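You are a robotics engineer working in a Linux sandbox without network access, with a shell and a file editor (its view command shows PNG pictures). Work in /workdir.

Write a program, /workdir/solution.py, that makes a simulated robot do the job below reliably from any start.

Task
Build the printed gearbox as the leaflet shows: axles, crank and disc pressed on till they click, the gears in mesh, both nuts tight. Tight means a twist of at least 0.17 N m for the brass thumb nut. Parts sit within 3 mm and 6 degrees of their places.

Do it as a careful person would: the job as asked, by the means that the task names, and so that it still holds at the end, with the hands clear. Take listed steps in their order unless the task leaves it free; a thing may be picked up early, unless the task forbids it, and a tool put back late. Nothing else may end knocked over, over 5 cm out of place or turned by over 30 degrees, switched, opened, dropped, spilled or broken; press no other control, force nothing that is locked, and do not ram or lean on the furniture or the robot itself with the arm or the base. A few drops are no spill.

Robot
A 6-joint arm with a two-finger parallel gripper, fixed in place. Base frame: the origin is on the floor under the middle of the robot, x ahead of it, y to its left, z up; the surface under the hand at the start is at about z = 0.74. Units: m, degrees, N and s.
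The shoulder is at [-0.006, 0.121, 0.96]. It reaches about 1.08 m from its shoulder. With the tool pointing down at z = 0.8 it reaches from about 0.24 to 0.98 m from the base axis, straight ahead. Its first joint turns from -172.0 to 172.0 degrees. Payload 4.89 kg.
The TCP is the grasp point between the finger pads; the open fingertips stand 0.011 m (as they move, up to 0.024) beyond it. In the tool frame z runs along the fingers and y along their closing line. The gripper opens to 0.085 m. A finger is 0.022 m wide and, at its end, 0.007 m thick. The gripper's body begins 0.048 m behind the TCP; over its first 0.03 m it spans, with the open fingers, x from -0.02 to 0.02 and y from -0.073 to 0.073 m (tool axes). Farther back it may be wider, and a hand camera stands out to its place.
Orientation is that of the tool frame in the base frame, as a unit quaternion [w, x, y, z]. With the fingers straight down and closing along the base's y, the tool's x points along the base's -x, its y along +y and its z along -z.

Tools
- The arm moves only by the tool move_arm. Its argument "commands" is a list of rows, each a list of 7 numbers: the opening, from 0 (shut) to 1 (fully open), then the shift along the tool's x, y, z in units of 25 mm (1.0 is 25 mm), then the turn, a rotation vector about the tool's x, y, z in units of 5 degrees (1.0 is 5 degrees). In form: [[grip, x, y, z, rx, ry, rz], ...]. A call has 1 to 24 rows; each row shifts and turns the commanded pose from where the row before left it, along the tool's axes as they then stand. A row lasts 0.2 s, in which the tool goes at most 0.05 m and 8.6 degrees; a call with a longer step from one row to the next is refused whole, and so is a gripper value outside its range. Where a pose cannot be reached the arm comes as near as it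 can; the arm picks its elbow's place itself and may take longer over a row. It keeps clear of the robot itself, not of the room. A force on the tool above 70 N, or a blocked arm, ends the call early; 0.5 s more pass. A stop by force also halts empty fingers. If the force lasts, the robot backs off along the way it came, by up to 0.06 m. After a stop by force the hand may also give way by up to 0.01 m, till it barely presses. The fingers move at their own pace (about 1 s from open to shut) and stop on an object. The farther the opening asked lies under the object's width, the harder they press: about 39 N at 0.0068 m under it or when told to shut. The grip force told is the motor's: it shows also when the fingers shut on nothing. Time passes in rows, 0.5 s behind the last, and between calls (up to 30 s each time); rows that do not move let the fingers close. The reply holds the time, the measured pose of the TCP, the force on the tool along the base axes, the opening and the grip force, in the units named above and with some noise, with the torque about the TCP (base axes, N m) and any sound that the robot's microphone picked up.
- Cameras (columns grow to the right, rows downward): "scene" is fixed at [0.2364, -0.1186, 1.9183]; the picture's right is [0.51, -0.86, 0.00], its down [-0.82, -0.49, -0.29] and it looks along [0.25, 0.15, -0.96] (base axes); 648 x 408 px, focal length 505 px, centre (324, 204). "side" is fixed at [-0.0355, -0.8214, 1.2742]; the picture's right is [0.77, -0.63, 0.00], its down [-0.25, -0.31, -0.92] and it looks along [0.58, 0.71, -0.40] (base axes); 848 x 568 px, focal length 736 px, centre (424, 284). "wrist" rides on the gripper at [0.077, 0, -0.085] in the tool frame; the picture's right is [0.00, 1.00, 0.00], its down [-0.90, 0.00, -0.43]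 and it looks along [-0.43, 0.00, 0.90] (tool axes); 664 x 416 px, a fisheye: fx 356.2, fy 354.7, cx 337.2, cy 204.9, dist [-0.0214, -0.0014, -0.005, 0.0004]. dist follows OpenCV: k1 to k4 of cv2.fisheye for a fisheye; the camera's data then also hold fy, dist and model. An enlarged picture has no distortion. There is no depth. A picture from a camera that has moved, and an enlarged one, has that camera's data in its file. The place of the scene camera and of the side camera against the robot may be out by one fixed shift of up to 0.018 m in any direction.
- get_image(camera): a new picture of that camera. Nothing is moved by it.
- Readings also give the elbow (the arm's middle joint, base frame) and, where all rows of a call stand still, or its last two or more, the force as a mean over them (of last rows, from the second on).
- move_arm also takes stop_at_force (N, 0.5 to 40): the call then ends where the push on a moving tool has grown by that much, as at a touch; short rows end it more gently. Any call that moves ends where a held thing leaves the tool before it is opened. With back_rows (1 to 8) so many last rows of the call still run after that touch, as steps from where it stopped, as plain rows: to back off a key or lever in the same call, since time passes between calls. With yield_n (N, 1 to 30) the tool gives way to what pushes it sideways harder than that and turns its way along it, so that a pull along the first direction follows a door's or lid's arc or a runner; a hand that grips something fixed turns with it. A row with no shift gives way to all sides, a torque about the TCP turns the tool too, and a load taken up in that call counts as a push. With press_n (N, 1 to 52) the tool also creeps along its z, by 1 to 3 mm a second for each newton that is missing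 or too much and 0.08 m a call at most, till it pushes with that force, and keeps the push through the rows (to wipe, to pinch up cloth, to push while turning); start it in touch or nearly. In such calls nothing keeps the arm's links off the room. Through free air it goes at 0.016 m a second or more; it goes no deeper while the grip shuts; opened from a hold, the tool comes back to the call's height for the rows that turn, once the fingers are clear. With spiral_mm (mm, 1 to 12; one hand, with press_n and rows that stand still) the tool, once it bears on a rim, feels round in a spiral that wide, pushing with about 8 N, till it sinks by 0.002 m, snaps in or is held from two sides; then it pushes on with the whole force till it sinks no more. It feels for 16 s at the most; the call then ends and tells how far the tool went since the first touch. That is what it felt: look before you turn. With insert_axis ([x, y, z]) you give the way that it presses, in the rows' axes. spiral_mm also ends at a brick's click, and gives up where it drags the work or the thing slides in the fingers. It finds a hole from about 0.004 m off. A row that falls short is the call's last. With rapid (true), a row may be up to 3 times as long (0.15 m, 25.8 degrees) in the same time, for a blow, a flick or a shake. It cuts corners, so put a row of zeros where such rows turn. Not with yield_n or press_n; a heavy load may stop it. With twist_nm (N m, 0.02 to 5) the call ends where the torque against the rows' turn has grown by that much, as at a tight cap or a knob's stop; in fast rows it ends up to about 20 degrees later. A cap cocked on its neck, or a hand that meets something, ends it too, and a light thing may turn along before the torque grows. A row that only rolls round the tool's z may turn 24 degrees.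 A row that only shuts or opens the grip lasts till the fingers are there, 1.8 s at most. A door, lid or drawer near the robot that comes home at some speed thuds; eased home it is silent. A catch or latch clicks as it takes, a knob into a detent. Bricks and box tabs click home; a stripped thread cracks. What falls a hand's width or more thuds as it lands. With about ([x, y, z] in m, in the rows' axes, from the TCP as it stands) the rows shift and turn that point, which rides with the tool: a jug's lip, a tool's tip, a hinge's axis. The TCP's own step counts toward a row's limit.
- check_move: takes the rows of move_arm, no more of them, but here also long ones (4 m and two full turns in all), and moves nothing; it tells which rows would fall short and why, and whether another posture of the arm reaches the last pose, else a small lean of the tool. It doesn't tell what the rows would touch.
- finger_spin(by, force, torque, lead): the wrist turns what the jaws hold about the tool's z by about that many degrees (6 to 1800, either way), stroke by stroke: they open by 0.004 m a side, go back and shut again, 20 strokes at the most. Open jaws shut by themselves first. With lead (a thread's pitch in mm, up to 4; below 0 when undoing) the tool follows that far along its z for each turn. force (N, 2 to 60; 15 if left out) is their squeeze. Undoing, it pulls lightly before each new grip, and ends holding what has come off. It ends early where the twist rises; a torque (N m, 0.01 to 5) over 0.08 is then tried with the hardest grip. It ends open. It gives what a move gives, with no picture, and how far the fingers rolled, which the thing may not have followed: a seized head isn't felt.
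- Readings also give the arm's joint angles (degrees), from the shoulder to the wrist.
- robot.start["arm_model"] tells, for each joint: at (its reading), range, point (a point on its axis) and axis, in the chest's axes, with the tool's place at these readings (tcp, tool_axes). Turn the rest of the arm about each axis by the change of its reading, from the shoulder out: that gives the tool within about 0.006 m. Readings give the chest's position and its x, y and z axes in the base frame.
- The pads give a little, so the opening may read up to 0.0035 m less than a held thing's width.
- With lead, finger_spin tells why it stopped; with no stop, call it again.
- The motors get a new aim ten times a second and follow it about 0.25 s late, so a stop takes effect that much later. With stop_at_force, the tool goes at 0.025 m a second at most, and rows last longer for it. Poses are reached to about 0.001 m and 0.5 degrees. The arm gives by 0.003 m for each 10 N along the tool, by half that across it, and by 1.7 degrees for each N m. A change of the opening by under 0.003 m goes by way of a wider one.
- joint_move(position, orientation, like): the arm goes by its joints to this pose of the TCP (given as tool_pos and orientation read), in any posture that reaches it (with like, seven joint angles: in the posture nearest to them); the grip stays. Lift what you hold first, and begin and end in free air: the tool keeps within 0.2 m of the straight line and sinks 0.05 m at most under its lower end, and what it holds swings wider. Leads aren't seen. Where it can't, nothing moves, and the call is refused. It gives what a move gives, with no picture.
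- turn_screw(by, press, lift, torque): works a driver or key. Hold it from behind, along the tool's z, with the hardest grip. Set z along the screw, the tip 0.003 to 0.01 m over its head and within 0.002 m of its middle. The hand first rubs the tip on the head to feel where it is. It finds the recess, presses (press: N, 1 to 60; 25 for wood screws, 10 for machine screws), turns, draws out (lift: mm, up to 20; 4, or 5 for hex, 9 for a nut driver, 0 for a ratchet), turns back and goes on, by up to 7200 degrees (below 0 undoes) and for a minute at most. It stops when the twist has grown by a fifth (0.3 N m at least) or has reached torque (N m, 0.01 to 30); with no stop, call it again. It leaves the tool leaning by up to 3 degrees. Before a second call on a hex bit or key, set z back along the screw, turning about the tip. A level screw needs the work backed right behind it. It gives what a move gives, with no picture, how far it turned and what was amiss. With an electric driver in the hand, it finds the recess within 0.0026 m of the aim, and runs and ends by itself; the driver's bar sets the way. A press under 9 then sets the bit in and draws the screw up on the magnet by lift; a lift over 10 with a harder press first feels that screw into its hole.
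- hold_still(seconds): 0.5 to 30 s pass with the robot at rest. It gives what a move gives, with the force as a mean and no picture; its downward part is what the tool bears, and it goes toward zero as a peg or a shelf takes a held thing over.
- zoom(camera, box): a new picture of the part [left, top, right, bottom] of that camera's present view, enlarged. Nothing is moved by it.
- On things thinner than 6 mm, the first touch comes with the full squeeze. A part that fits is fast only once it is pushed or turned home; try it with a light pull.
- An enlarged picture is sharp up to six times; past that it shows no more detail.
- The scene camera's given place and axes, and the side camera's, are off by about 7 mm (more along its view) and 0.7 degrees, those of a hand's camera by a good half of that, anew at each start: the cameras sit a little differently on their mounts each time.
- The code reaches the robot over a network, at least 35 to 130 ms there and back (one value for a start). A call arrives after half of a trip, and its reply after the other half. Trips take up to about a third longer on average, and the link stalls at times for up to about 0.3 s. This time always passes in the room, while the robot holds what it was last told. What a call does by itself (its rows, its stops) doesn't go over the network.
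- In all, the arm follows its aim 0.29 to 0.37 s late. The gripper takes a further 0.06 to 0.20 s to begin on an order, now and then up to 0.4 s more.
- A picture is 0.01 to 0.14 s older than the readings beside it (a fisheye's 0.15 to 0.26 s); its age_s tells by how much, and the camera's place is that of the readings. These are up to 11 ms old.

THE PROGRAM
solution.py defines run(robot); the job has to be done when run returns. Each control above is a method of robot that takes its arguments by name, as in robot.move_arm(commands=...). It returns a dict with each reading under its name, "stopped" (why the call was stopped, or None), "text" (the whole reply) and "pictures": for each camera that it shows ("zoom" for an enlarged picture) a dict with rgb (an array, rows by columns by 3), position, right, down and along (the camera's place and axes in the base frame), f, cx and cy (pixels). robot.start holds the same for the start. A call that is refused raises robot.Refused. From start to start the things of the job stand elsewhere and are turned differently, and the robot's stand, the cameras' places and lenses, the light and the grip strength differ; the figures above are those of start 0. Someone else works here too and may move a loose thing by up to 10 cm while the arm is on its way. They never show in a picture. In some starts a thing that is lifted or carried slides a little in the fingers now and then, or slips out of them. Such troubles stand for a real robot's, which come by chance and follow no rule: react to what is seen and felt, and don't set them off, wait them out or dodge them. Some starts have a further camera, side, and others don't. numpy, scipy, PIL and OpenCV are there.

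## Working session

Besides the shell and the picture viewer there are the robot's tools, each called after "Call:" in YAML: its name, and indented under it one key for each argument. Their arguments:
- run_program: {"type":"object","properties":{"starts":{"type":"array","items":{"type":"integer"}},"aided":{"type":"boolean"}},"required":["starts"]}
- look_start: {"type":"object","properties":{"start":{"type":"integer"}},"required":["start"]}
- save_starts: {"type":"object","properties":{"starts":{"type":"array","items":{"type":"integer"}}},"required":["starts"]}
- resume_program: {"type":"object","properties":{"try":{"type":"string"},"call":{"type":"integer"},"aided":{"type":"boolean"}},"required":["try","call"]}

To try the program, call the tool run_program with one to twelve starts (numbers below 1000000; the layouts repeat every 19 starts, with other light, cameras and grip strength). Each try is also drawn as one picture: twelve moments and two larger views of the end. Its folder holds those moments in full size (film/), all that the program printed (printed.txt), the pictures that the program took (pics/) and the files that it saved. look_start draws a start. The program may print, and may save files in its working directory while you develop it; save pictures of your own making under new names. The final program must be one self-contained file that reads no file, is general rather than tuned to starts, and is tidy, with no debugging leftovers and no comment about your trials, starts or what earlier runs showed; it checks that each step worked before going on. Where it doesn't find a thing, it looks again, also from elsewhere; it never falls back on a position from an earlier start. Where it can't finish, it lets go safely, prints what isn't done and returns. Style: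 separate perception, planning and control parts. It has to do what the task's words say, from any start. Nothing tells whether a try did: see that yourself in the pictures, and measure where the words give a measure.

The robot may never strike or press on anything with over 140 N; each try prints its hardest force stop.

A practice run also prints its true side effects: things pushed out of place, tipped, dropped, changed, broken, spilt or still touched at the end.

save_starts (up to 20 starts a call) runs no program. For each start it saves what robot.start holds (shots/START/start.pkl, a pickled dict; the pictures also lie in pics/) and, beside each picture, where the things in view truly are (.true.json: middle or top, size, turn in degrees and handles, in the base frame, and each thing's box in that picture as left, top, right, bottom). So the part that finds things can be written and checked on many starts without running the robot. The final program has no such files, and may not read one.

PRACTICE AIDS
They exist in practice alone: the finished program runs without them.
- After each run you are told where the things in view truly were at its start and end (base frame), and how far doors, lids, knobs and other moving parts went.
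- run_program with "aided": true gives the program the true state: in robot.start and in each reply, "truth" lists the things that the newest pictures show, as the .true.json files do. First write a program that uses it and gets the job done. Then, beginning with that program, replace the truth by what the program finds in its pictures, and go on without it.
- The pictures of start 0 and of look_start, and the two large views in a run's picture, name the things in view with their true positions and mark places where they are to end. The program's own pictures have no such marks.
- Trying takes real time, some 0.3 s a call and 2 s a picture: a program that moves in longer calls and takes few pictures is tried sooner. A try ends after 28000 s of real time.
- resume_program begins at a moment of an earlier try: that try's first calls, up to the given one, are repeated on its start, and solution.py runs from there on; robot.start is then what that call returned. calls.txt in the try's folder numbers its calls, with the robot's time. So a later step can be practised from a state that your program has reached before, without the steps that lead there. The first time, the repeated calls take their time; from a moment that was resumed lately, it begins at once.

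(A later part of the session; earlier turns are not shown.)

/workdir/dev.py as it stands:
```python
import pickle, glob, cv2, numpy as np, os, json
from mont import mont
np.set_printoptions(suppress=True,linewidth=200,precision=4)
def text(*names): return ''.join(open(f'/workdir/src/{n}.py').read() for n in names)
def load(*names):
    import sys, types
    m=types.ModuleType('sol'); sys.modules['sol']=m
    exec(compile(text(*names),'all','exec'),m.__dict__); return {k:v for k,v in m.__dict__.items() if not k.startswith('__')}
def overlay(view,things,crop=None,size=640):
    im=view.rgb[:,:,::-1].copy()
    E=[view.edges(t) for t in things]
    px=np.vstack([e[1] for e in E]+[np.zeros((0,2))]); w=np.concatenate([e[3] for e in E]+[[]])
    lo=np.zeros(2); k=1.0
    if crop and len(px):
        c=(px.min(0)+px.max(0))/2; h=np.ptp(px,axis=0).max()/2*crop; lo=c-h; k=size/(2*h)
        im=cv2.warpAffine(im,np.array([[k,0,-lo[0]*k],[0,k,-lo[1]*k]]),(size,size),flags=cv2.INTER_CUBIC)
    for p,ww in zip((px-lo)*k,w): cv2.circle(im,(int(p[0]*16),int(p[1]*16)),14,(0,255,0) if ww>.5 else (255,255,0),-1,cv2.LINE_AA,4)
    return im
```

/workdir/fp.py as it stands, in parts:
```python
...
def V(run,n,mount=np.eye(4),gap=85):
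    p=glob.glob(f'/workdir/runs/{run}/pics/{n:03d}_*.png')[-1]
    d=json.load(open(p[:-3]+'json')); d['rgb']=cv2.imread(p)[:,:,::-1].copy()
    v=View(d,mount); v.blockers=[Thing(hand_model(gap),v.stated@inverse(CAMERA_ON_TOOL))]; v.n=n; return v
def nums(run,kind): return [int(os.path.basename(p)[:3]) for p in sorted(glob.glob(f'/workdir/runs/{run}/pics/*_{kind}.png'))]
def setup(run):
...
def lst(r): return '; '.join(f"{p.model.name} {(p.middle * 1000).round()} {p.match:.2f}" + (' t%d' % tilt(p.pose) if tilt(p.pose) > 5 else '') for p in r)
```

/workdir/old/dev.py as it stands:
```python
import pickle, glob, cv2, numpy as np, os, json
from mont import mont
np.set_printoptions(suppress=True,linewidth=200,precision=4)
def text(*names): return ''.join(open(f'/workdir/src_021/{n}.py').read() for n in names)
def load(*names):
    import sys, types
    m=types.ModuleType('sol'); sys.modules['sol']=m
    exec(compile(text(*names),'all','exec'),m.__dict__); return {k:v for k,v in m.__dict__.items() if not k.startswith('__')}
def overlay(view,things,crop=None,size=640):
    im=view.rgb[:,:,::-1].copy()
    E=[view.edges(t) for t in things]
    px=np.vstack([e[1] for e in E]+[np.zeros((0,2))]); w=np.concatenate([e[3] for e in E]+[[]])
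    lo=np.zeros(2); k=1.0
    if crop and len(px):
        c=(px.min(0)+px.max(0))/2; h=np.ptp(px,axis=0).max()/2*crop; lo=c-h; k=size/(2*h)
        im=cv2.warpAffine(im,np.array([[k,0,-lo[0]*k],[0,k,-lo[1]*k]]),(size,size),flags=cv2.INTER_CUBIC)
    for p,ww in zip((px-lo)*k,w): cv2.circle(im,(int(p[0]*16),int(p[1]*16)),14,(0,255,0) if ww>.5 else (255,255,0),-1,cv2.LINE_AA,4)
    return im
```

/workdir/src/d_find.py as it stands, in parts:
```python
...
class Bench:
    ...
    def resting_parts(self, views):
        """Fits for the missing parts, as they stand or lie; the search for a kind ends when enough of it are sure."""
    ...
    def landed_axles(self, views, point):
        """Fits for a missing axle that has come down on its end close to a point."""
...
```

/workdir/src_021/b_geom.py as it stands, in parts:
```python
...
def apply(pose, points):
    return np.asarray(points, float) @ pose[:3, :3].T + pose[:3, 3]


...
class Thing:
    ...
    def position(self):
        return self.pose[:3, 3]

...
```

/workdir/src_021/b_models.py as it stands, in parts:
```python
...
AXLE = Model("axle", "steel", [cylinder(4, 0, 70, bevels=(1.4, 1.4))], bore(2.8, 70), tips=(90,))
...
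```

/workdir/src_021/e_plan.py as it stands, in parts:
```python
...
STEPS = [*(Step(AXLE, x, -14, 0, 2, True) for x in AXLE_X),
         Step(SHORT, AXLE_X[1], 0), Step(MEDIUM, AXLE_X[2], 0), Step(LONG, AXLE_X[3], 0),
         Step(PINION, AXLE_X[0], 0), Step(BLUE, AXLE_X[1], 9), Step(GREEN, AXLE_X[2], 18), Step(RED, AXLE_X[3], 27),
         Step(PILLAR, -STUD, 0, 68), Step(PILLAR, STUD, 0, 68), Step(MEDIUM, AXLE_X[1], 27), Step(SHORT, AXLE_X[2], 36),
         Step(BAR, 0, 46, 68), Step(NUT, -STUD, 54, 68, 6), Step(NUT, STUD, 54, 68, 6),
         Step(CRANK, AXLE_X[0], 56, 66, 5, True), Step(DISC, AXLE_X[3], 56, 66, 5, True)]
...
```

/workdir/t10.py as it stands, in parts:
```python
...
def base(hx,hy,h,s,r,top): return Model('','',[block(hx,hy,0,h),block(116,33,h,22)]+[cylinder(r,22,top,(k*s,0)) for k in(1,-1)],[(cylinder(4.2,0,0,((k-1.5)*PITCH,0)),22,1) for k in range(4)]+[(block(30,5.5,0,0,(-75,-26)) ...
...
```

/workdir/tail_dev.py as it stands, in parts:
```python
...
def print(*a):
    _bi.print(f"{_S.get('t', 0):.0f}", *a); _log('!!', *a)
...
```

```bash
cd /workdir && cat src/d_find.py
```

```text
def silhouette(view, thing):
    mask = np.zeros(view.rgb.shape[:2], np.uint8)
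    for solid in thing.model.solids:
        cv2.fillConvexPoly(mask, cv2.convexHull(view.project(apply(thing.pose, solid.shell)).round().astype(np.int32)), 1)
    return mask


def sheen(view, rod, reach=0):
    """How plainly a bright stripe runs along a rod and stops at both of its ends; NaN if the rod does not show.

    There is one figure for each shift of the rod along itself, in steps of 2 mm, up to `reach` steps either way."""
    count = round(rod.model.height / (2 * MM))
    line = apply(rod.pose, np.arange(-4 - reach, count + 5 + reach)[:, None] * UP * 2 * MM)
    across = np.cross(rod.pose[:3, 2], rod.middle - view.eye)
    points = line[:, None] + np.linspace(-1, 1, 9)[:, None] * across / length(across) * rod.model.radius
    shown, stripes = view.shows(line), view.sample(view.features, view.project(points))[..., 0]
    figures = np.full(2 * reach + 1, np.nan)
    for first in range(len(figures)):
        inside = first + 6 + np.flatnonzero(shown[first + 6:first + count + 3])
        if len(inside) >= 8:
            profile = np.median(stripes[inside], axis=0)
            change, peak = length(stripes - profile) / 3, profile.argmax()
            ridge = profile[peak] - max(profile[:peak + 1].min(), profile[peak:].min())
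            ends = min(change[end:end + 3].mean() for end in (first, first + count + 6))
            figures[first] = (ends - change[inside].mean()) * min(1.0, ridge / 0.18)
    return figures


def mean_sheen(views, rod, reach=0):
    return np.ma.masked_invalid([sheen(view, rod, reach) for view in views]).mean(0).filled(0)


def colouring(views, thing):
    """How well (0 to 1) a thing shows with its outline filled by its colour, or by its sheen if it is of steel."""
    if thing.model is AXLE:
        return np.clip(mean_sheen(views, thing)[0] / 0.12, 0, 1)
    weights = {"white": 1.5, "pale": 1.5} if thing.model is SHORT else {thing.model.colour: 1.67}
    return max(min(1.0, sum(cv2.mean(view.colours[colour].view(np.uint8), silhouette(view, thing))[0] * weight
                            for colour, weight in weights.items()))
               * min(1.0, view.shows(thing.cloud[::3]).mean() / 0.7) for view in views)


def best_views(views, point, count=3):
    """The views that show a point, the sharpest first."""
    return sorted((view for view in views if view.shows(point[None])[0]), key=lambda view: view.pixel(point))[:count]


def find_bench(view, table):
    """The bench's frame, told by the bridge bar: x points away from the robot. None if the bar does not show whole."""
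    for pixels in view.patches(BAR.colour):
        points = view.at_height(pixels, table + 0.025)[:, :2]
        (x, y), sides, angle = cv2.minAreaRect(points.astype(np.float32))
        if 0.21 < max(sides) < 0.26 and 0.02 < min(sides) < 0.06:
            yaw = angle + 90 * (sides[0] > sides[1])
            return frame((x, y, table), heading((x, y)) + wrap(yaw - heading((x, y)), 180))
    return None


def find_fixture(views, guess, reach, rise=0):
    """A large thing within reach of where it is expected, and up to some millimetres higher or lower."""
    near = sorted(views, key=lambda view: length(view.eye - guess.middle))[:4]
    for turns, reach, step in ((range(-8, 9, 2), reach, 4 * MM), (np.arange(-3, 3.1, 0.5), 12 * MM, 1.5 * MM)):
        trials = [guess.at(turned(guess.pose, UP * turn, guess.position)) for turn in turns]
        guess = search(near, trials, grid(reach, step), step)
    return refine(near, guess, (2, 2, rise, 0, 0, 1), (2 + rise) * MM)


def brightness(views, points):
    """The brightness of each point in the views that show it; the nearest of them count most."""
    flat = points.reshape(-1, 3)
    levels = [view.sample(view.features, view.project(points))[..., 0].ravel() for view in views]
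    weights = [view.shows(flat) / length(flat - view.eye) ** 10 for view in views]
    levels = np.ma.average(np.ma.array(levels, mask=np.equal(weights, 0)), axis=0, weights=weights)
    return levels.filled(np.ma.median(levels)).reshape(points.shape[:2])


def find_base(views, bench):
    """The base is an oblong that is darker than all around it, the trays aside. Its ends are not told apart."""
    cell, views = 5 * MM, [view.behind([bench.leaflet]) for view in views]
    xs, ys = (np.arange(low, high, cell) for low, high in BENCH_TOP)
    points = apply(bench.pose, np.stack(np.meshgrid(xs, ys, [DECK * MM]), -1)[:, :, 0])
    plan = brightness(views, points).astype(np.float32)
    for tray in bench.trays:
        plan[tray.model.box.distance(apply(inverse(tray.pose), points)) < 0.01] = np.median(plan)
    window = np.stack(np.meshgrid(*[np.arange(-28, 29) * cell] * 2, [0]), -1)[:, :, 0]
    areas = [block(112, 28), *(block(116, 9, centre=(0, y)) for y in (-46, 46)), *(block(8, 33, centre=(x, 0)) for x in (-128, 128))]
    yaws, responses = np.arange(0, 180, 4), []
    for yaw in yaws:
        strips = [area.distance(apply(frame(yaw=-yaw), window)) < 0 for area in areas]
        deck, *around = (cv2.filter2D(plan, -1, strip / strip.sum(), borderType=cv2.BORDER_REPLICATE) for strip in strips)
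        responses.append((2 * np.minimum(*around[:2]) + np.minimum(*around[2:])) / 3 - deck)
    responses, fits = np.array(responses), []
    for _ in range(8):
        turn, row, column = np.unravel_index(responses.argmax(), responses.shape)
        place = points[row, column]
        responses[:, length(points - place) < 0.08] = 0
        guess = Thing(BASE, frame(place - UP * DECK * MM, heading(bench.pose[:3, 0]) + yaws[turn]))
        fits.append(find_fixture(views, guess, 0.02, rise=4))
    return max(fits, key=lambda fit: fit.match)


def resting(model, tip, yaw, point):
    """A part tipped and turned so, lying or standing with its bulk over a point of a surface."""
    axes = rotation(UP * yaw) @ rotation((0, tip, 0))
    cloud = model.cloud @ axes.T
    return Thing(model, frame(point - np.r_[cloud[:, :2].mean(0), cloud[:, 2].min()], axes=axes))


def find_spin(views, thing):
    """A toothed part turned about its axis till its teeth meet those in the pictures."""
    trials = [thing.at(thing.pose @ frame(yaw=turn)) for turn in np.arange(0, thing.model.period, 1.5)]
    return search(views, trials, np.zeros((1, 3)), 0.3 * MM)


def fit_lying_axle(views, point):
    """An axle that lies near a point. Its highlights mislead and its ends are faint, so several fits are slid along and compared."""
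    offsets, fits = grid(10 * MM, 1.5 * MM), []
    rough = [search(views, [resting(AXLE, 90, yaw, point)], offsets, 1.5 * MM) for yaw in range(0, 180, 4)]
    for axle in sorted(rough, key=lambda fit: -fit.match)[:5]:
        axle = refine(views, axle, (2, 2, 0, 0, 0, 5))
        run = (mean_sheen(views, axle, 14).argmax() - 14) * 2 * MM
        fits += [axle, refine(views, axle.at(axle.pose @ frame(UP * run)), (2, 2, 0, 0, 0, 5))]
    for axle in fits:
        axle.match *= colouring(views, axle)
    return max(fits, key=lambda fit: fit.match)


def fit_part(views, model, tip, point):
    """The best fit of a part that rests near a point."""
    if model is AXLE and tip:
        return fit_lying_axle(views, point)
    toothed = isinstance(model.solids[0], Cog)
    step = 1.5 * MM if model.radius < 0.03 else 3 * MM
    if tip % 180 == 0 and (toothed or not model.period):
        yaws = (0, 3.5, 7, 10.5) if toothed else (0,)
    else:
        yaws = np.arange(0, 360, np.degrees(2.5 * step / max(model.radius, model.height / 2)))
    trials = [resting(model, tip, yaw, point) for yaw in yaws]
    part = search(views, trials, grid(10 * MM + model.radius / 4, step), step)
    freedom = (2, 2, 0, 0, 0, 5 if len(yaws) > 1 else 0)
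    part = refine(views, part, freedom)
    if toothed and part.match > 0.25:
        part = refine(views, find_spin(views[:2], part), freedom, MM)
    if model is not AXLE:
        part.match *= colouring(views, part)
    if model is SHORT and tip:    # it seldom stays on its rim, and any bright edge looks much like that
        part.match *= 0.7
    return part


def unexplained(view, model):
    """For each pixel: 1 where the part's colour shows and no known part explains it, below 0 where it is missing."""
    merit = np.where(view.colours[model.colour], 1, -1).astype(np.float32)
    for thing in view.blockers:
        if thing.model in PARTS and (thing.middle - view.eye) @ view.pose[:3, 2] > 0.03:
            covered = silhouette(view, thing) > 0
            merit[covered] = 0 if thing.model.colour == model.colour else np.maximum(merit[covered], -0.3)
    return merit


def fit_freely(views, part):
    """A part fitted to the edges near it, free to shift and turn every way."""
    for reach in (3 * MM, 1.5 * MM):
        part = find_spin(views, part) if isinstance(part.model.solids[0], Cog) else part
        part = refine(views, part, (2, 2, 2, 6, 6, 6), reach)
    part.match *= colouring(views, part)
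    return part


def fit_anyhow(views, model, point, floor):
    """A part near a point, whichever way it lies: its outline is fitted to its colour, and then its edges."""
    merits = [unexplained(view, model) * view.pixel(point) ** 2 / model.radius ** 2 for view in views]

    def moved(numbers, part):
        return part.at(shifted(turned(part.pose, numbers[3:] * 15, part.middle), numbers[:3] * 6 * MM))

    def misfit(part):
        masks = [silhouette(view, part) for view in views]
        sunk = max(0.0, floor - min(apply(part.pose, solid.shell)[:, 2].min() for solid in model.solids))
        return sunk / (4 * MM) - sum(cv2.mean(merit, mask)[0] * cv2.countNonZero(mask) for merit, mask in zip(merits, masks))

    turns = Rotation.random(600 if model in (BAR, CRANK) else 150, random_state=0).as_matrix()
    starts = [Thing(model, frame(point - axes @ model.cloud.mean(0), axes=axes)) for axes in turns]
    fits = []
    for start in sorted(starts, key=misfit)[:6]:
        part = moved(minimize(lambda numbers: misfit(moved(numbers, start)), np.zeros(6), method="Nelder-Mead",
                              options={"initial_simplex": np.eye(7, 6), "maxfev": 220}).x, start)
        fits += [fit_freely(views, trial) for trial in (part, part.reversed()) if model not in REVERSIBLE or tilt(trial.pose) <= 90]
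    return max(fits, key=lambda fit: fit.match)


def fit_cocked(views, model, top):
    """A part that has tipped over the top of a pin, or off it, instead of sliding down it."""
    offsets = np.array(list(product(range(-3, 13), range(-3, 4), range(-6, 2)))) * 2 * MM
    fits = [search(views, [Thing(model, way @ frame(axes=rotation((0, tip, 0)))) for tip in range(10, 51, 10)],
                   offsets @ way[:3, :3].T, 2 * MM) for way in (top @ frame(yaw=yaw) for yaw in range(0, 360, 10))]
    return max(fits, key=lambda fit: fit.match)


def refit(views, part, reach=3 * MM):
    """A resting part fitted anew, close to where it was."""
    spin = 5 if part.model.period or tilt(part.pose) > 15 else 0
    return refine(views, search(views, [part], grid(reach, 0.7 * MM), 0.7 * MM), (2, 2, 0, 0, 0, spin))


def fit_in_hand(view, part, tool, way, reach, pivot=None):
    """A held part that may have slid along a direction and, if a pivot is given, swung about it between the pads."""
    across, fit, swung = tool[:3, 1], slide(view, [part], way, -reach, reach), False
    if pivot is not None:
        trials = [part.at(turned(part.pose, across * swing, pivot)) for swing in range(-30, 31, 2)]
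        other = slide(view, trials, way, -reach, reach)
        swung = other.match > 1.3 * fit.match
        fit = other if swung else fit
    fit = refine([view], fit, (0.3, 1, 0, 0, swung, 0), MM, np.array([way, across, np.cross(way, across)]).T)
    return refine([view], fit, (0, 0.3, 0, 0, 0, 3), MM, tool[:3, :3]) if part.model.period else fit


def fit_on_pin(view, model, base, place, span):
    """A part on its pin, anywhere from its place up to `span` higher."""
    turns = (0,) if model is BAR else np.arange(0, model.period or 1, 1.5 if model.period < 360 else 3)
    part = slide(view, [Thing(model, base.pose @ frame(place, turn)) for turn in turns], UP, -2 * MM, span)
    return refine([view], part, (0.15, 0.15, 1, 0, 0, 3 * bool(model.period)), 1.5 * MM)


def clear(thing, other):
    """Whether two things can both be where they were fitted."""
    apart = length(other.middle - thing.middle)
    return apart > 0.2 or apart > 7 * MM and other.distance(thing.cloud).min() > -1.5 * MM


def clusters(points, width):
    """The middles of the groups that the points form, the largest group first."""
    points, middles = np.reshape(points, (-1, 3)), []
    while len(points):
        near = length(points[:, None] - points) < width
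        group = near[near.sum(1).argmax()]
        middles.append(points[group].mean(0))
        points = points[~group]
    return middles


def blots(view, model, level):
    """The middle pixels of the patches that have the colour of a part, and about its size if they lie at a level."""
    size = 2 * model.radius * max(model.height, min(model.radius, 0.03))
    for pixels in view.patches(model.colour) + (view.patches("black") if model is SHORT else []):
        point = view.at_height(pixels.mean(0), level)
        if 0.15 < len(pixels) * view.pixel(point) ** 2 / size < 4 and length(point - view.eye) < 0.55:
            yield pixels.mean(0)


def distinct(fits):
    """The best of the fits, without those that claim the room of a better one."""
    kept = []
    for fit in sorted(fits, key=lambda fit: -fit.match):
        if all(clear(fit, other) for other in kept):
            kept.append(fit)
    return kept


class Bench:
    """What stands where: the fixtures, the base with the parts fitted to it, and the loose parts."""

    def __init__(self, pose):
        self.pose, self.trays, self.base, self.fitted, self.loose = pose, [], None, [], []
        self.leaflet = Thing(LEAFLET, pose @ frame((0.095, 0.28, 0)) @ LEANING_BACK)
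        self.mistaken = []    # fits where the fingers then found nothing

    @property
    def table(self):
        return self.pose[2, 3]

    @property
    def assembly(self):
        return [part.at(self.base.pose @ part.pose) for part in self.fitted]

    @property
    def framework(self):
        """The base and those fitted parts that do not turn, as one thing."""
        parts = [part for part in self.fitted if part.model not in TURNING]
        solids = [solid.moved(part.position) for part in parts for solid in part.model.solids]
        marks = [(solid.moved(part.position), z + part.position[2] / MM, side) for part in parts for solid, z, side in part.model.marks]
        return Thing(Model("frame", "black", BASE.solids + solids, BASE.marks + marks, 360), self.base.pose)

    @property
    def missing(self):
        """How many of each kind of part are neither fitted nor known to lie about."""
        return Counter(step.model for step in STEPS[len(self.fitted):]) - Counter(part.model for part in self.loose)

    @property
    def fixed(self):
        return [self.leaflet, *self.trays, *[self.base] * (self.base is not None), *self.assembly]

    def find_fixtures(self, views):
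        self.leaflet = find_fixture(views, Thing(LEAFLET, self.pose @ frame((0.095, 0.28, 0)) @ LEANING_BACK), 0.13)
        self.trays = [find_fixture(views, Thing(model, self.pose @ frame(place)), 0.06)
                      for model, place in ((AXLE_TRAY, (-0.082, 0.59, 0)), (BAR_TRAY, (-0.082, 0, 0)))]

    def follow_base(self, view):
        """Fits the base anew, since it stands loose; tells whether the picture shows it."""
        wheels = view.behind(part for part in self.assembly if part.model in TURNING)
        work = refine([wheels], self.framework, (1, 1, 0, 0, 0, 0.5))
        if work.match < 0.55:
            trials = [work.at(work.pose @ frame(yaw=turn)) for turn in np.arange(-4, 4.1, 0.5)]
            other = refine([wheels], search([wheels], trials, grid(12 * MM, MM), MM), (1, 1, 0, 0, 0, 0.5))
            work = other if other.match > work.match + 0.1 else work
        if work.match > 0.4:
            self.base = refine([view.behind(self.assembly)], self.base.at(work.pose), (0.3, 0.3, 0, 0, 0, 0.2), MM)
        return work.match > 0.4

    def support(self, point):
        """The point of the table, a tray or the base's deck that lies under a point."""
        floors = [(tray, tray.model.solids[0]) for tray in self.trays] + [(self.base, BASE.solids[1])]
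        heights = [floor.high for thing, floor in floors if floor.distance(apply(inverse(thing.pose), point)) < 0]
        return np.r_[point[:2], self.table + max(heights, default=0.0)]

    def bears(self, part):
        """Whether a part rests plainly on the ground, or the bar on its blocks."""
        rise = part.footing[2] - self.support(part.footing)[2]
        return abs(tilt(part.pose) - part.tip) < 1 and min(abs(rise), abs(rise - BAR_REST)) < 0.5 * MM

    def holds(self, point):
        low, high = np.array(BENCH_TOP).T
        local = apply(inverse(self.pose), point)[:2]
        return (local > low).all() and (local < high).all()

    def spots(self, views, model, tip):
        """Points at which a resting part may be, those seen most often first."""
        found, height = [], resting(model, tip, 0, np.zeros(3)).cloud[:, 2].mean()
        for view in views:
            for pixel in blots(view, model, self.table + height):
                point = view.at_height(pixel, self.support(view.at_height(pixel, self.table + height))[2] + height)
                if self.holds(point) and view.shows(point[None])[0]:
                    found.append(point)
        return clusters(found, 8 * MM + model.radius / 4)

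    def crossings(self, views, model):
        """Points at any height at which two views show a part's colour, and no known thing explains it."""
        levels, width = self.table + np.arange(4, 110, 2)[:, None] * MM, 5 * MM + model.radius / 4
        rays = [(view, view.at_height(pixel, levels)) for view in views for pixel in blots(view, model, self.table + 0.03)]
        found = []
        for (view, ray), (other, other_ray) in combinations(rays, 2):
            gaps = length(ray - other_ray)
            if view is not other and gaps.min() < width:
                found.append((ray + other_ray)[gaps.argmin()] / 2)
        return [point for point in clusters(found, 2 * width) if self.holds(point) and self.leaflet.distance(point)[0] > 8 * MM
                and all(thing.distance(point)[0] > MM for thing in self.fixed + self.loose)]

    @property
    def rack(self):
        """An axle in each place of the rack."""
        return [Thing(AXLE, self.trays[0].pose @ frame(np.array(place) * MM)) for place in RACK_PLACES]

    def racked_axles(self, views):
        for axle in self.rack:
            near = best_views(views, apply(axle.pose, UP * AXLE.height))
            if near:
                yield refine(near, search(near, [axle], grid(4 * MM, MM), MM), (1, 1, 0, 0, 0, 0))

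    def can_stay(self, part):
        """Whether a part would bear on something, without sticking in the leaflet, the base or a tray."""
        if part.model is AXLE and not part.tip and any(length(part.middle - axle.middle) < 8 * MM for axle in self.rack):
            return True
        if part.model is AXLE and self.base.distance(part.middle)[0] < 2 * MM:    # that is a stud
            return False
        cloud = part.cloud
        fixtures = min(thing.distance(cloud).min() for thing in (self.base, *self.trays))
        borne = min(fixtures, part.footing[2] - self.table, *(other.distance(cloud).min() for other in self.assembly + self.loose))
        return fixtures > -3.5 * MM and borne < 6 * MM and self.leaflet.distance(part.middle)[0] > 4 * MM

    def has_room(self, fit):
        """Whether no known part is in a fit's way; a good fit may sit cocked on another kind of part, or have nudged it."""
        return all(clear(fit, part) for part in self.assembly + self.loose if fit.match < GOOD or part.model is fit.model)

    def new_among(self, fits):
        """The likely fits that leave room for each other and for all known things, the best first."""
        return distinct(fit for fit in fits if fit.match > LIKELY and self.has_room(fit) and self.can_stay(fit)
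                        and not any(fit.model is other.model and length(fit.middle - other.middle) < 5 * MM for other in self.mistaken))

    def resting_parts(self, views):
        """Fits for the missing parts, as they stand or lie; the search for a kind ends when enough of it are sure."""
        views, missing = [view.behind(self.fixed) for view in views], self.missing
        fits = list(self.racked_axles(views) if missing[AXLE] else ())
        models, sure = [model for model in PARTS if missing[model]], self.new_among(fit for fit in fits if fit.match > SURE)
        ways = [(model, 0) for model in models if model is not AXLE] + [(model, tip) for model in models for tip in model.tips]
        for model, tip in ways:
            for point in self.spots(views, model, tip):
                if sum(fit.model is model for fit in sure) >= missing[model]:
                    break
                around = [part for part in sure + self.loose if length(part.middle - point) < 0.1 + part.model.radius]
                near, ground = best_views([view.behind(around) for view in views], point), self.support(point)
                if near and all(part.distance(point)[0] > 3 * MM for part in around):
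                    fits += [fit_part(near, model, tip, ground + UP * rise) for rise in ((0, BAR_REST) if model is BAR else (0,))]
                    if max(fit.match for fit in fits[-2:]) > SURE:
                        sure = self.new_among(fit for fit in fits if fit.match > SURE)
        return self.new_among(fits)

    def landed_axles(self, views, point):
        """Fits for a missing axle that has come down on its end close to a point."""
        views, fits = [view.behind(self.fixed + self.loose) for view in views], []
        for offset in grid(30 * MM, 15 * MM) if self.missing[AXLE] else ():
            ground = self.support(point + offset)
            near = best_views(views, ground + UP * AXLE.height)
            if len(near) > 1:
                fits.append(fit_part(near, AXLE, 0, ground))
        return self.new_among(filter(self.bears, fits))

    def stray_parts(self, views):
        """Fits for the missing parts where they lean or lie on other things."""
        views = [view.behind(self.fixed + self.loose) for view in views]
        return self.new_among(self.fit_anyhow(sorted(views, key=lambda view: length(view.eye - point))[:4], model, point)
                              for model in self.missing for point in self.crossings(views, model)[:8])

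    def fit_anyhow(self, views, model, point, *guesses):
        """A part near a point in any pose; if it may as well be resting on the ground, it is taken to."""
        tops = [self.base.pose @ frame(step.place + UP * step.travel) for step in STEPS if step.model is model]
        guesses += tuple(fit_cocked(views, model, top) for top in tops if length(top[:3, 3] - point) < model.height)
        part = max([fit_anyhow(views, model, point, self.table), *(fit_freely(views, guess) for guess in guesses)],
                   key=lambda fit: fit.match)
        rests = fit_part(views, model, part.tip, self.support(part.footing))
        return rests if rests.match > part.match - 0.07 and (part.tip or model is not AXLE) and self.can_stay(rests) else part

    def forget(self, part):
        self.loose = [other for other in self.loose if length(other.middle - part.middle) > MM]

    def drop_absent(self, views):
        """Follows the loose parts that were nudged, forgets those that should show and do not, and tells where these were."""
        absent = []
        for part in self.loose:
            around = self.fixed + [other for other in self.loose if other is not part]
            near = [view.behind(around) for view in views if length(view.eye - part.middle) < 0.4]
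            near = [view for view in near if view.shows(part.cloud[::4]).mean() > 0.8]
            match = refit(near, part).match if near else 1.0
            nudged = fit_part(near, part.model, part.tip, part.footing) if match < 0.5 and self.bears(part) else None
            if nudged is not None and nudged.match > SURE:
                part.pose = nudged.pose
            elif match < 0.22:
                absent.append(part)
        self.loose = [part for part in self.loose if part not in absent]
        return [part.middle for part in absent]
```

```bash
cd /workdir && cat fp.py t90.py endv.py mk.py cfg.py tail_drop2.py tail_drop3.py; ls runs | tr '\n' ' '; df -h . | tail -1
```

```text
"""replay from the pics folder of a final-build run"""
from sv import *
def V(run,n,mount=np.eye(4),gap=85):
    p=glob.glob(f'/workdir/runs/{run}/pics/{n:03d}_*.png')[-1]
    d=json.load(open(p[:-3]+'json')); d['rgb']=cv2.imread(p)[:,:,::-1].copy()
    v=View(d,mount); v.blockers=[Thing(hand_model(gap),v.stated@inverse(CAMERA_ON_TOOL))]; v.n=n; return v
def nums(run,kind): return [int(os.path.basename(p)[:3]) for p in sorted(glob.glob(f'/workdir/runs/{run}/pics/*_{kind}.png'))]
def setup(run):
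    f=f'/workdir/runs/{run}/setup.pkl'
    if not os.path.exists(f):
        for p in sorted(glob.glob(f'/workdir/runs/{run}/pics/00*_s*.png')+glob.glob(f'/workdir/runs/{run}/pics/000_w*.png')):
            d=json.load(open(p[:-3]+'json')); d['rgb']=cv2.imread(p)[:,:,::-1].copy(); pose=find_bench(View(d),TABLE)
            if pose is not None: break
        B=Bench(pose); z=nums(run,'zoom'); w=[n for n in nums(run,'wrist') if 0<n<z[0]]
        views=[V(run,n) for n in w]; B.find_fixtures(views); base=find_base(views,B)
        cal=[V(run,n) for n in z[:9]]; mount,base=calibrate(cal,base); B.base=base; B.pose[2,3]=base.position[2]
        for v in views: v.remount(mount)
        B.find_fixtures(views); loose=[]
        for fit in sorted(B.resting_parts(views), key=lambda fit: 0.15 * bool(fit.tip) - fit.match):
            if B.missing[fit.model]: B.loose.append(fit)
        pickle.dump(dict(pose=B.pose,leaflet=B.leaflet.pose,trays=[t.pose for t in B.trays],base=base.pose,match=base.match,mount=mount,loose=[(p.model.name,p.pose,p.match) for p in B.loose]),open(f,'wb'))
    b=pickle.load(open(f,'rb')); B=Bench(b['pose']); B.leaflet=Thing(LEAFLET,b['leaflet']); B.trays=[Thing(m,p) for m,p in zip((AXLE_TRAY,BAR_TRAY),b['trays'])]
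    B.base=Thing(BASE,b['base'],b['match']); B.loose=[Thing(MODELS[n],p,m) for n,p,m in b['loose']]
    return B,b['mount']
def lst(r): return '; '.join(f"{p.model.name} {(p.middle * 1000).round()} {p.match:.2f}" + (' t%d' % tilt(p.pose) if tilt(p.pose) > 5 else '') for p in r)
from fp import *
run='023_start79'; B,M=setup(run); print(B.base.position,B.base.yaw,B.base.match,M[:3,3]); print(lst(B.loose))
ax=[p for p in B.loose if p.model is AXLE]; ax.sort(key=lambda p:p.position[1]); B.loose.remove(ax[0])
st=STEPS[0]; place=apply(B.base.pose,st.place)
for ns in ([76,79,83],[96,100,103],[244,247,251]):
    vs=[V(run,n,M) for n in ns]; fits=[]
    for v in vs:
        B.follow_base(v.behind([Thing(AXLE,B.base.pose@frame(st.place))]))
        f=fit_on_pin(v.behind(B.fixed),AXLE,B.base,st.place,st.travel); fits.append(f)
    vb=[v.behind(B.fixed) for v in vs]
    print([( (apply(inverse(B.base.pose),f.position)-st.place).round(4)*1000, round(f.match,2), round(agreement(vb,f),2)) for f in fits])
    f=fit_part(vb,AXLE,0,B.support(place)); print('  standing',(apply(inverse(B.base.pose),f.position)-st.place).round(4)*1000,f.match,[round(agreement([v],f),2) for v in vb])
vs=[V(run,n,M) for n in (264,266,268)]
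t=time.time(); print('resting',lst(B.resting_parts(vs)),time.time()-t); print('stray',lst(B.stray_parts(vs)))
print('fisheye standing', fit_part([v.behind(B.fixed) for v in vs],AXLE,0,B.support(place)).match)
import sys,glob,cv2,numpy as np
rows=[]
for run in sys.argv[1:]:
    f=cv2.imread(f'runs/{run}/film.png')
    big=f[600:1000]
    ps=sorted(glob.glob(f'runs/{run}/pics/*.png'))
    last=cv2.imread(ps[-1]); last=cv2.resize(last,(int(last.shape[1]*400/last.shape[0]),400))
    sc=cv2.imread(sorted(glob.glob(f'runs/{run}/film/*.png'))[-1])
    sc=cv2.resize(sc,(640,400))
    r=np.hstack([sc,cv2.resize(last,(640,400))])
    cv2.putText(r,run,(5,20),0,.7,(0,255,255),2)
    rows.append(r)
cv2.imwrite('v/a.png',np.vstack(rows))
import sys,glob
s=''.join(open(f).read() for f in sorted(glob.glob('/workdir/src/*.py')))
for f in sys.argv[1:]: s+=open(f).read()
compile(s,'solution.py','exec'); open('/workdir/solution.py','w').write(s); print(s.count('\n'),'lines')

CAP = 2300; SKIP_NUT = True
def DROP(step):
    if 'first' not in _S: _S['first'] = int(_S['rng'].choice([0, 4, 7, 8, 11, 13, 15]))
    return 0.9 if step >= _S['first'] else 0


# ---- induced drops (development only)
import sys as _sys, zlib as _z
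class _Dropper:
    def __init__(self, robot):
        self._r = robot; self.rng = np.random.default_rng(_z.crc32(robot.start['pictures']['wrist']['rgb'].tobytes())); self.count = Counter(); _S['rng'] = self.rng
    def __getattr__(self, n): return getattr(self._r, n)
    def get_image(self, **k):
        r = self._r.get_image(**k); self.truth(r); return r
    def zoom(self, **k):
        r = self._r.zoom(**k); self.truth(r); return r
    def truth(self, r):
        try: self.truth2(r)
        except Exception as e: _log('truth error', repr(e), str(r.get('truth'))[:300])
    def truth2(self, r):
        if _S.get('dropped') == _S.get('step', -1) and r.get('truth'):
            T = r['truth']; T = T if isinstance(T, list) else T.get('things', T); key = STEPS[_S['step']].model.name.split()[0]
            if isinstance(T, dict): T = [t for v in T.values() for t in (v['things'] if isinstance(v, dict) else v)]
            txt = '; '.join(f"{np.array(t['centre']) * 1000} t{t.get('tilt')} y{t.get('yaw')}" for t in T if key in t['name'].split() and ('pillar' in t['name']) == (key == 'pillar'))
            if txt and txt != _S.get('truthtxt'): _S['truthtxt'] = txt; _log('   TRUTH', txt)
    def move_arm(self, commands, **k):
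        if _S.get('t', 0) > CAP and not _S.get('capped'): _S['capped'] = 1; raise Impasse('time cap')
        return self._r.move_arm(commands=commands, **k)
def _tighten(self, step):
    self.arm.held = None; self.arm.spin(by=360, lead=1.0, torque=0.2); globals()['SEATED'] = 8 * MM
if SKIP_NUT: Builder.tighten = _tighten
_run0 = _run
def _run(robot): _run0(_Dropper(robot))
_sight = Builder.sight
def _sight2(self, step):
    st, rng, arm = _S['step'], _S['rng'], self.arm
    if _S.get('tried') != st:
        _S['tried'] = st
        if rng.random() < DROP(st):
            far = rng.uniform(0, 3) if rng.random() < 0.45 else rng.uniform(5, 40)
            arm.shift(direction(rng.uniform(0, 360)) * far * MM + UP * rng.uniform(0, 12) * MM, still=2)
            arm.robot.move_arm(commands=[[(arm.gap + 0.008) / WIDEST, 0, 0, 0, 0, 0, 0]] * 3)
            _S['dropped'] = st; print('INDUCED DROP', step.model.name, f'{far:.0f} mm aside')
            arm.follow([], still=4)
    return _sight(self, step)
Builder.sight = _sight2


# ---- short build with repeated drops (development only)
_first = [0, 1, 2, 3, 6, 7, 10, 11, 12, 15, 18, 19, 16]
STEPS[:] = [STEPS[i] for i in _first] + [s for i, s in enumerate(STEPS) if i not in _first]
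DRIVEN_BY.clear()
def _sight3(self, step):
    st, rng, arm = _S['step'], _S['rng'], self.arm
    n = _S.setdefault('drops', Counter())
    if n[st] < {10: 3, 11: 2, 12: 2}.get(st, 0):
        n[st] += 1
        far = rng.uniform(0, 4) if rng.random() < 0.75 else rng.uniform(4, 12)
        arm.shift(direction(rng.uniform(0, 360)) * far * MM + UP * rng.uniform(-6, 10) * MM, still=2)
        arm.robot.move_arm(commands=[[(arm.gap + 0.008) / WIDEST, 0, 0, 0, 0, 0, 0]] * 3)
        _S['dropped'] = st; print('INDUCED DROP', step.model.name, f'{far:.0f} mm aside')
        arm.follow([], still=4)
    return _sight(self, step)
Builder.sight = _sight3
_carry3 = Builder.carry_out
def _carry4(self, step):
    if STEPS.index(step) >= len(_first): STEPS[:] = []; raise Impasse('short build done')
    return _carry3(self, step)
Builder.carry_out = _carry4
002_start0 003_start0 004_start0 004_start1 004_start4 005_start0 005_start1 005_start4 006_start0 007_start0 008_start0 009_start0 010_start0 010_start1 010_start2 010_start3 010_start4 010_start5 010_start6 010_start7 010_start8 010_start9 011_start10 011_start11 011_start12 011_start13 011_start14 011_start15 011_start16 011_start17 011_start18 012_start0 012_start2 012_start3 012_start4 014_start1 014_start2 014_start3 014_start4 014_start6 014_start7 014_start8 014_start9 015_start10 015_start11 015_start12 015_start13 015_start14 015_start15 015_start16 015_start5 016_start0 016_start1 016_start16 016_start17 016_start18 016_start2 016_start3 016_start7 017_start20 017_start21 017_start22 017_start26 017_start27 017_start28 017_start36 017_start37 018_start38 018_start39 018_start42 018_start43 018_start44 018_start48 018_start49 018_start50 019_start49 019_start51 019_start52 019_start53 019_start54 019_start59 019_start60 019_start64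 020_start0 020_start13 020_start14 020_start16 020_start17 020_start2 020_start5 020_start9 021_start10 021_start12 021_start2 021_start3 021_start4 021_start6 021_start64 021_start8 022_start65 022_start66 022_start67 022_start68 022_start69 022_start70 022_start71 022_start72 023_start73 023_start74 023_start75 023_start76 023_start77 023_start78 023_start79 023_start80 /dev/vda        252G  7.5G   74G  10% /
```

```bash
cd /workdir && python endv.py 023_start73 023_start74 023_start75 023_start76 && cp v/a.png v/b.png && python endv.py 023_start77 023_start78 023_start80 && cat sv.py | head -30 && cat > t100.py <<'E'
from fp import *
run='023_start79'; B,M=setup(run); print(lst(B.loose))
ax=[p for p in B.loose if p.model is AXLE]; ax.sort(key=lambda p:p.position[1]); B.loose.remove(ax[0])
st=STEPS[0]; place=apply(B.base.pose,st.place); print(place*1000, B.missing)
print(nums(run,'wrist')[-60:])
vs=[V(run,n,M) for n in (264,266,268)]
t=time.time(); print('landed',lst(B.landed_axles(vs,place)),time.time()-t)
t=time.time(); print('resting',lst(B.resting_parts(vs)),time.time()-t)
E
python t100.py
```

```text
from dev import *
import sys,time
G=load(*[os.path.basename(f)[:-3] for f in sorted(glob.glob('/workdir/src/[a-e]*.py'))]); globals().update(G)
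MODELS={m.name:m for m in G.values() if isinstance(m,Model)}
def logof(k): return pickle.load(open(glob.glob(f'/workdir/runs/01[01]_start{k}/log.pkl')[0],'rb'))
def mk(e,mount=np.eye(4)):
    S=e['stated']; v=View(dict(rgb=e['rgb'],right=S[:3,0],down=S[:3,1],along=S[:3,2],position=S[:3,3],f=e['focal'][0],fy=e['focal'][1],cx=e['centre'][0]+.5,cy=e['centre'][1]+.5,dist=e.get('dist')),mount)
    v.blockers=[Thing(hand_model(round(e['gap']/MM)),S@inverse(CAMERA_ON_TOOL))]; return v
def truth(k):
    T={}
    for g in glob.glob(f'/workdir/shots/{k}/pics/*.true.json'):
        d=json.load(open(g)); d=d if isinstance(d,list) else d.get('things',d)
        for t in d: T[(t['name'],tuple(t['centre']))]=t
    return list(T.values())
medium spacer [539.  96. 748.] 0.96; pillar [774. 356. 762.] 0.96; thumb nut [580. 378. 751.] 0.95; disc [ 568. -410.  757.] 0.94; thumb nut [578. 198. 751.] 0.93; medium spacer [516. -93. 748.] 0.91; long spacer [597. 416. 758.] 0.90; short spacer [620. 507. 743.] 0.90; pillar [720. 238. 768.] 0.89; short spacer [465. 134. 743.] 0.87; bridge bar [ 729. -285.  761.] 0.83; crank [ 605. -235.  765.] 0.81; pinion [538.   3. 772.] 0.74; output gear [ 458. -173.  758.] 0.67; green gear [715.  80. 748.] 0.63; blue gear [ 910. -263.  748.] 0.62; axle [690. 216. 780.] 0.47; axle [689. 335. 780.] 0.45; axle [693. 396. 780.] 0.44; axle [ 718. -239.  749.] 0.51 t90
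[612.4811  70.2883 746.9811] Counter({Model(name='axle', colour='steel', solids=[<sol.Solid object at 0x7f5eeefd8d50>], marks=[(<sol.Solid object at 0x7f5eef3fbe30>, 70, 1), (<sol.Solid object at 0x7f5eef3fbf20>, 0, -1)], period=0.0, tips=(90,)): 1})
[460, 483, 505, 507, 509, 519, 521, 523, 525, 537, 540, 543, 546, 548, 551, 553, 556, 559, 579, 610, 612, 614, 635, 637, 639, 641, 659, 661, 663, 676, 678, 680, 682, 687, 689, 692, 694, 696, 698, 700, 702, 704, 722, 725, 728, 730, 732, 735, 738, 740, 743, 751, 754, 756, 759, 762, 765, 768, 770, 773]
landed axle [618.  79. 796.] 0.79; axle [589.  78. 796.] 0.41 1.0028588771820068
resting axle [584.  83. 765.] 0.53 t90; axle [689. 277. 780.] 0.46 19.442939281463623
```

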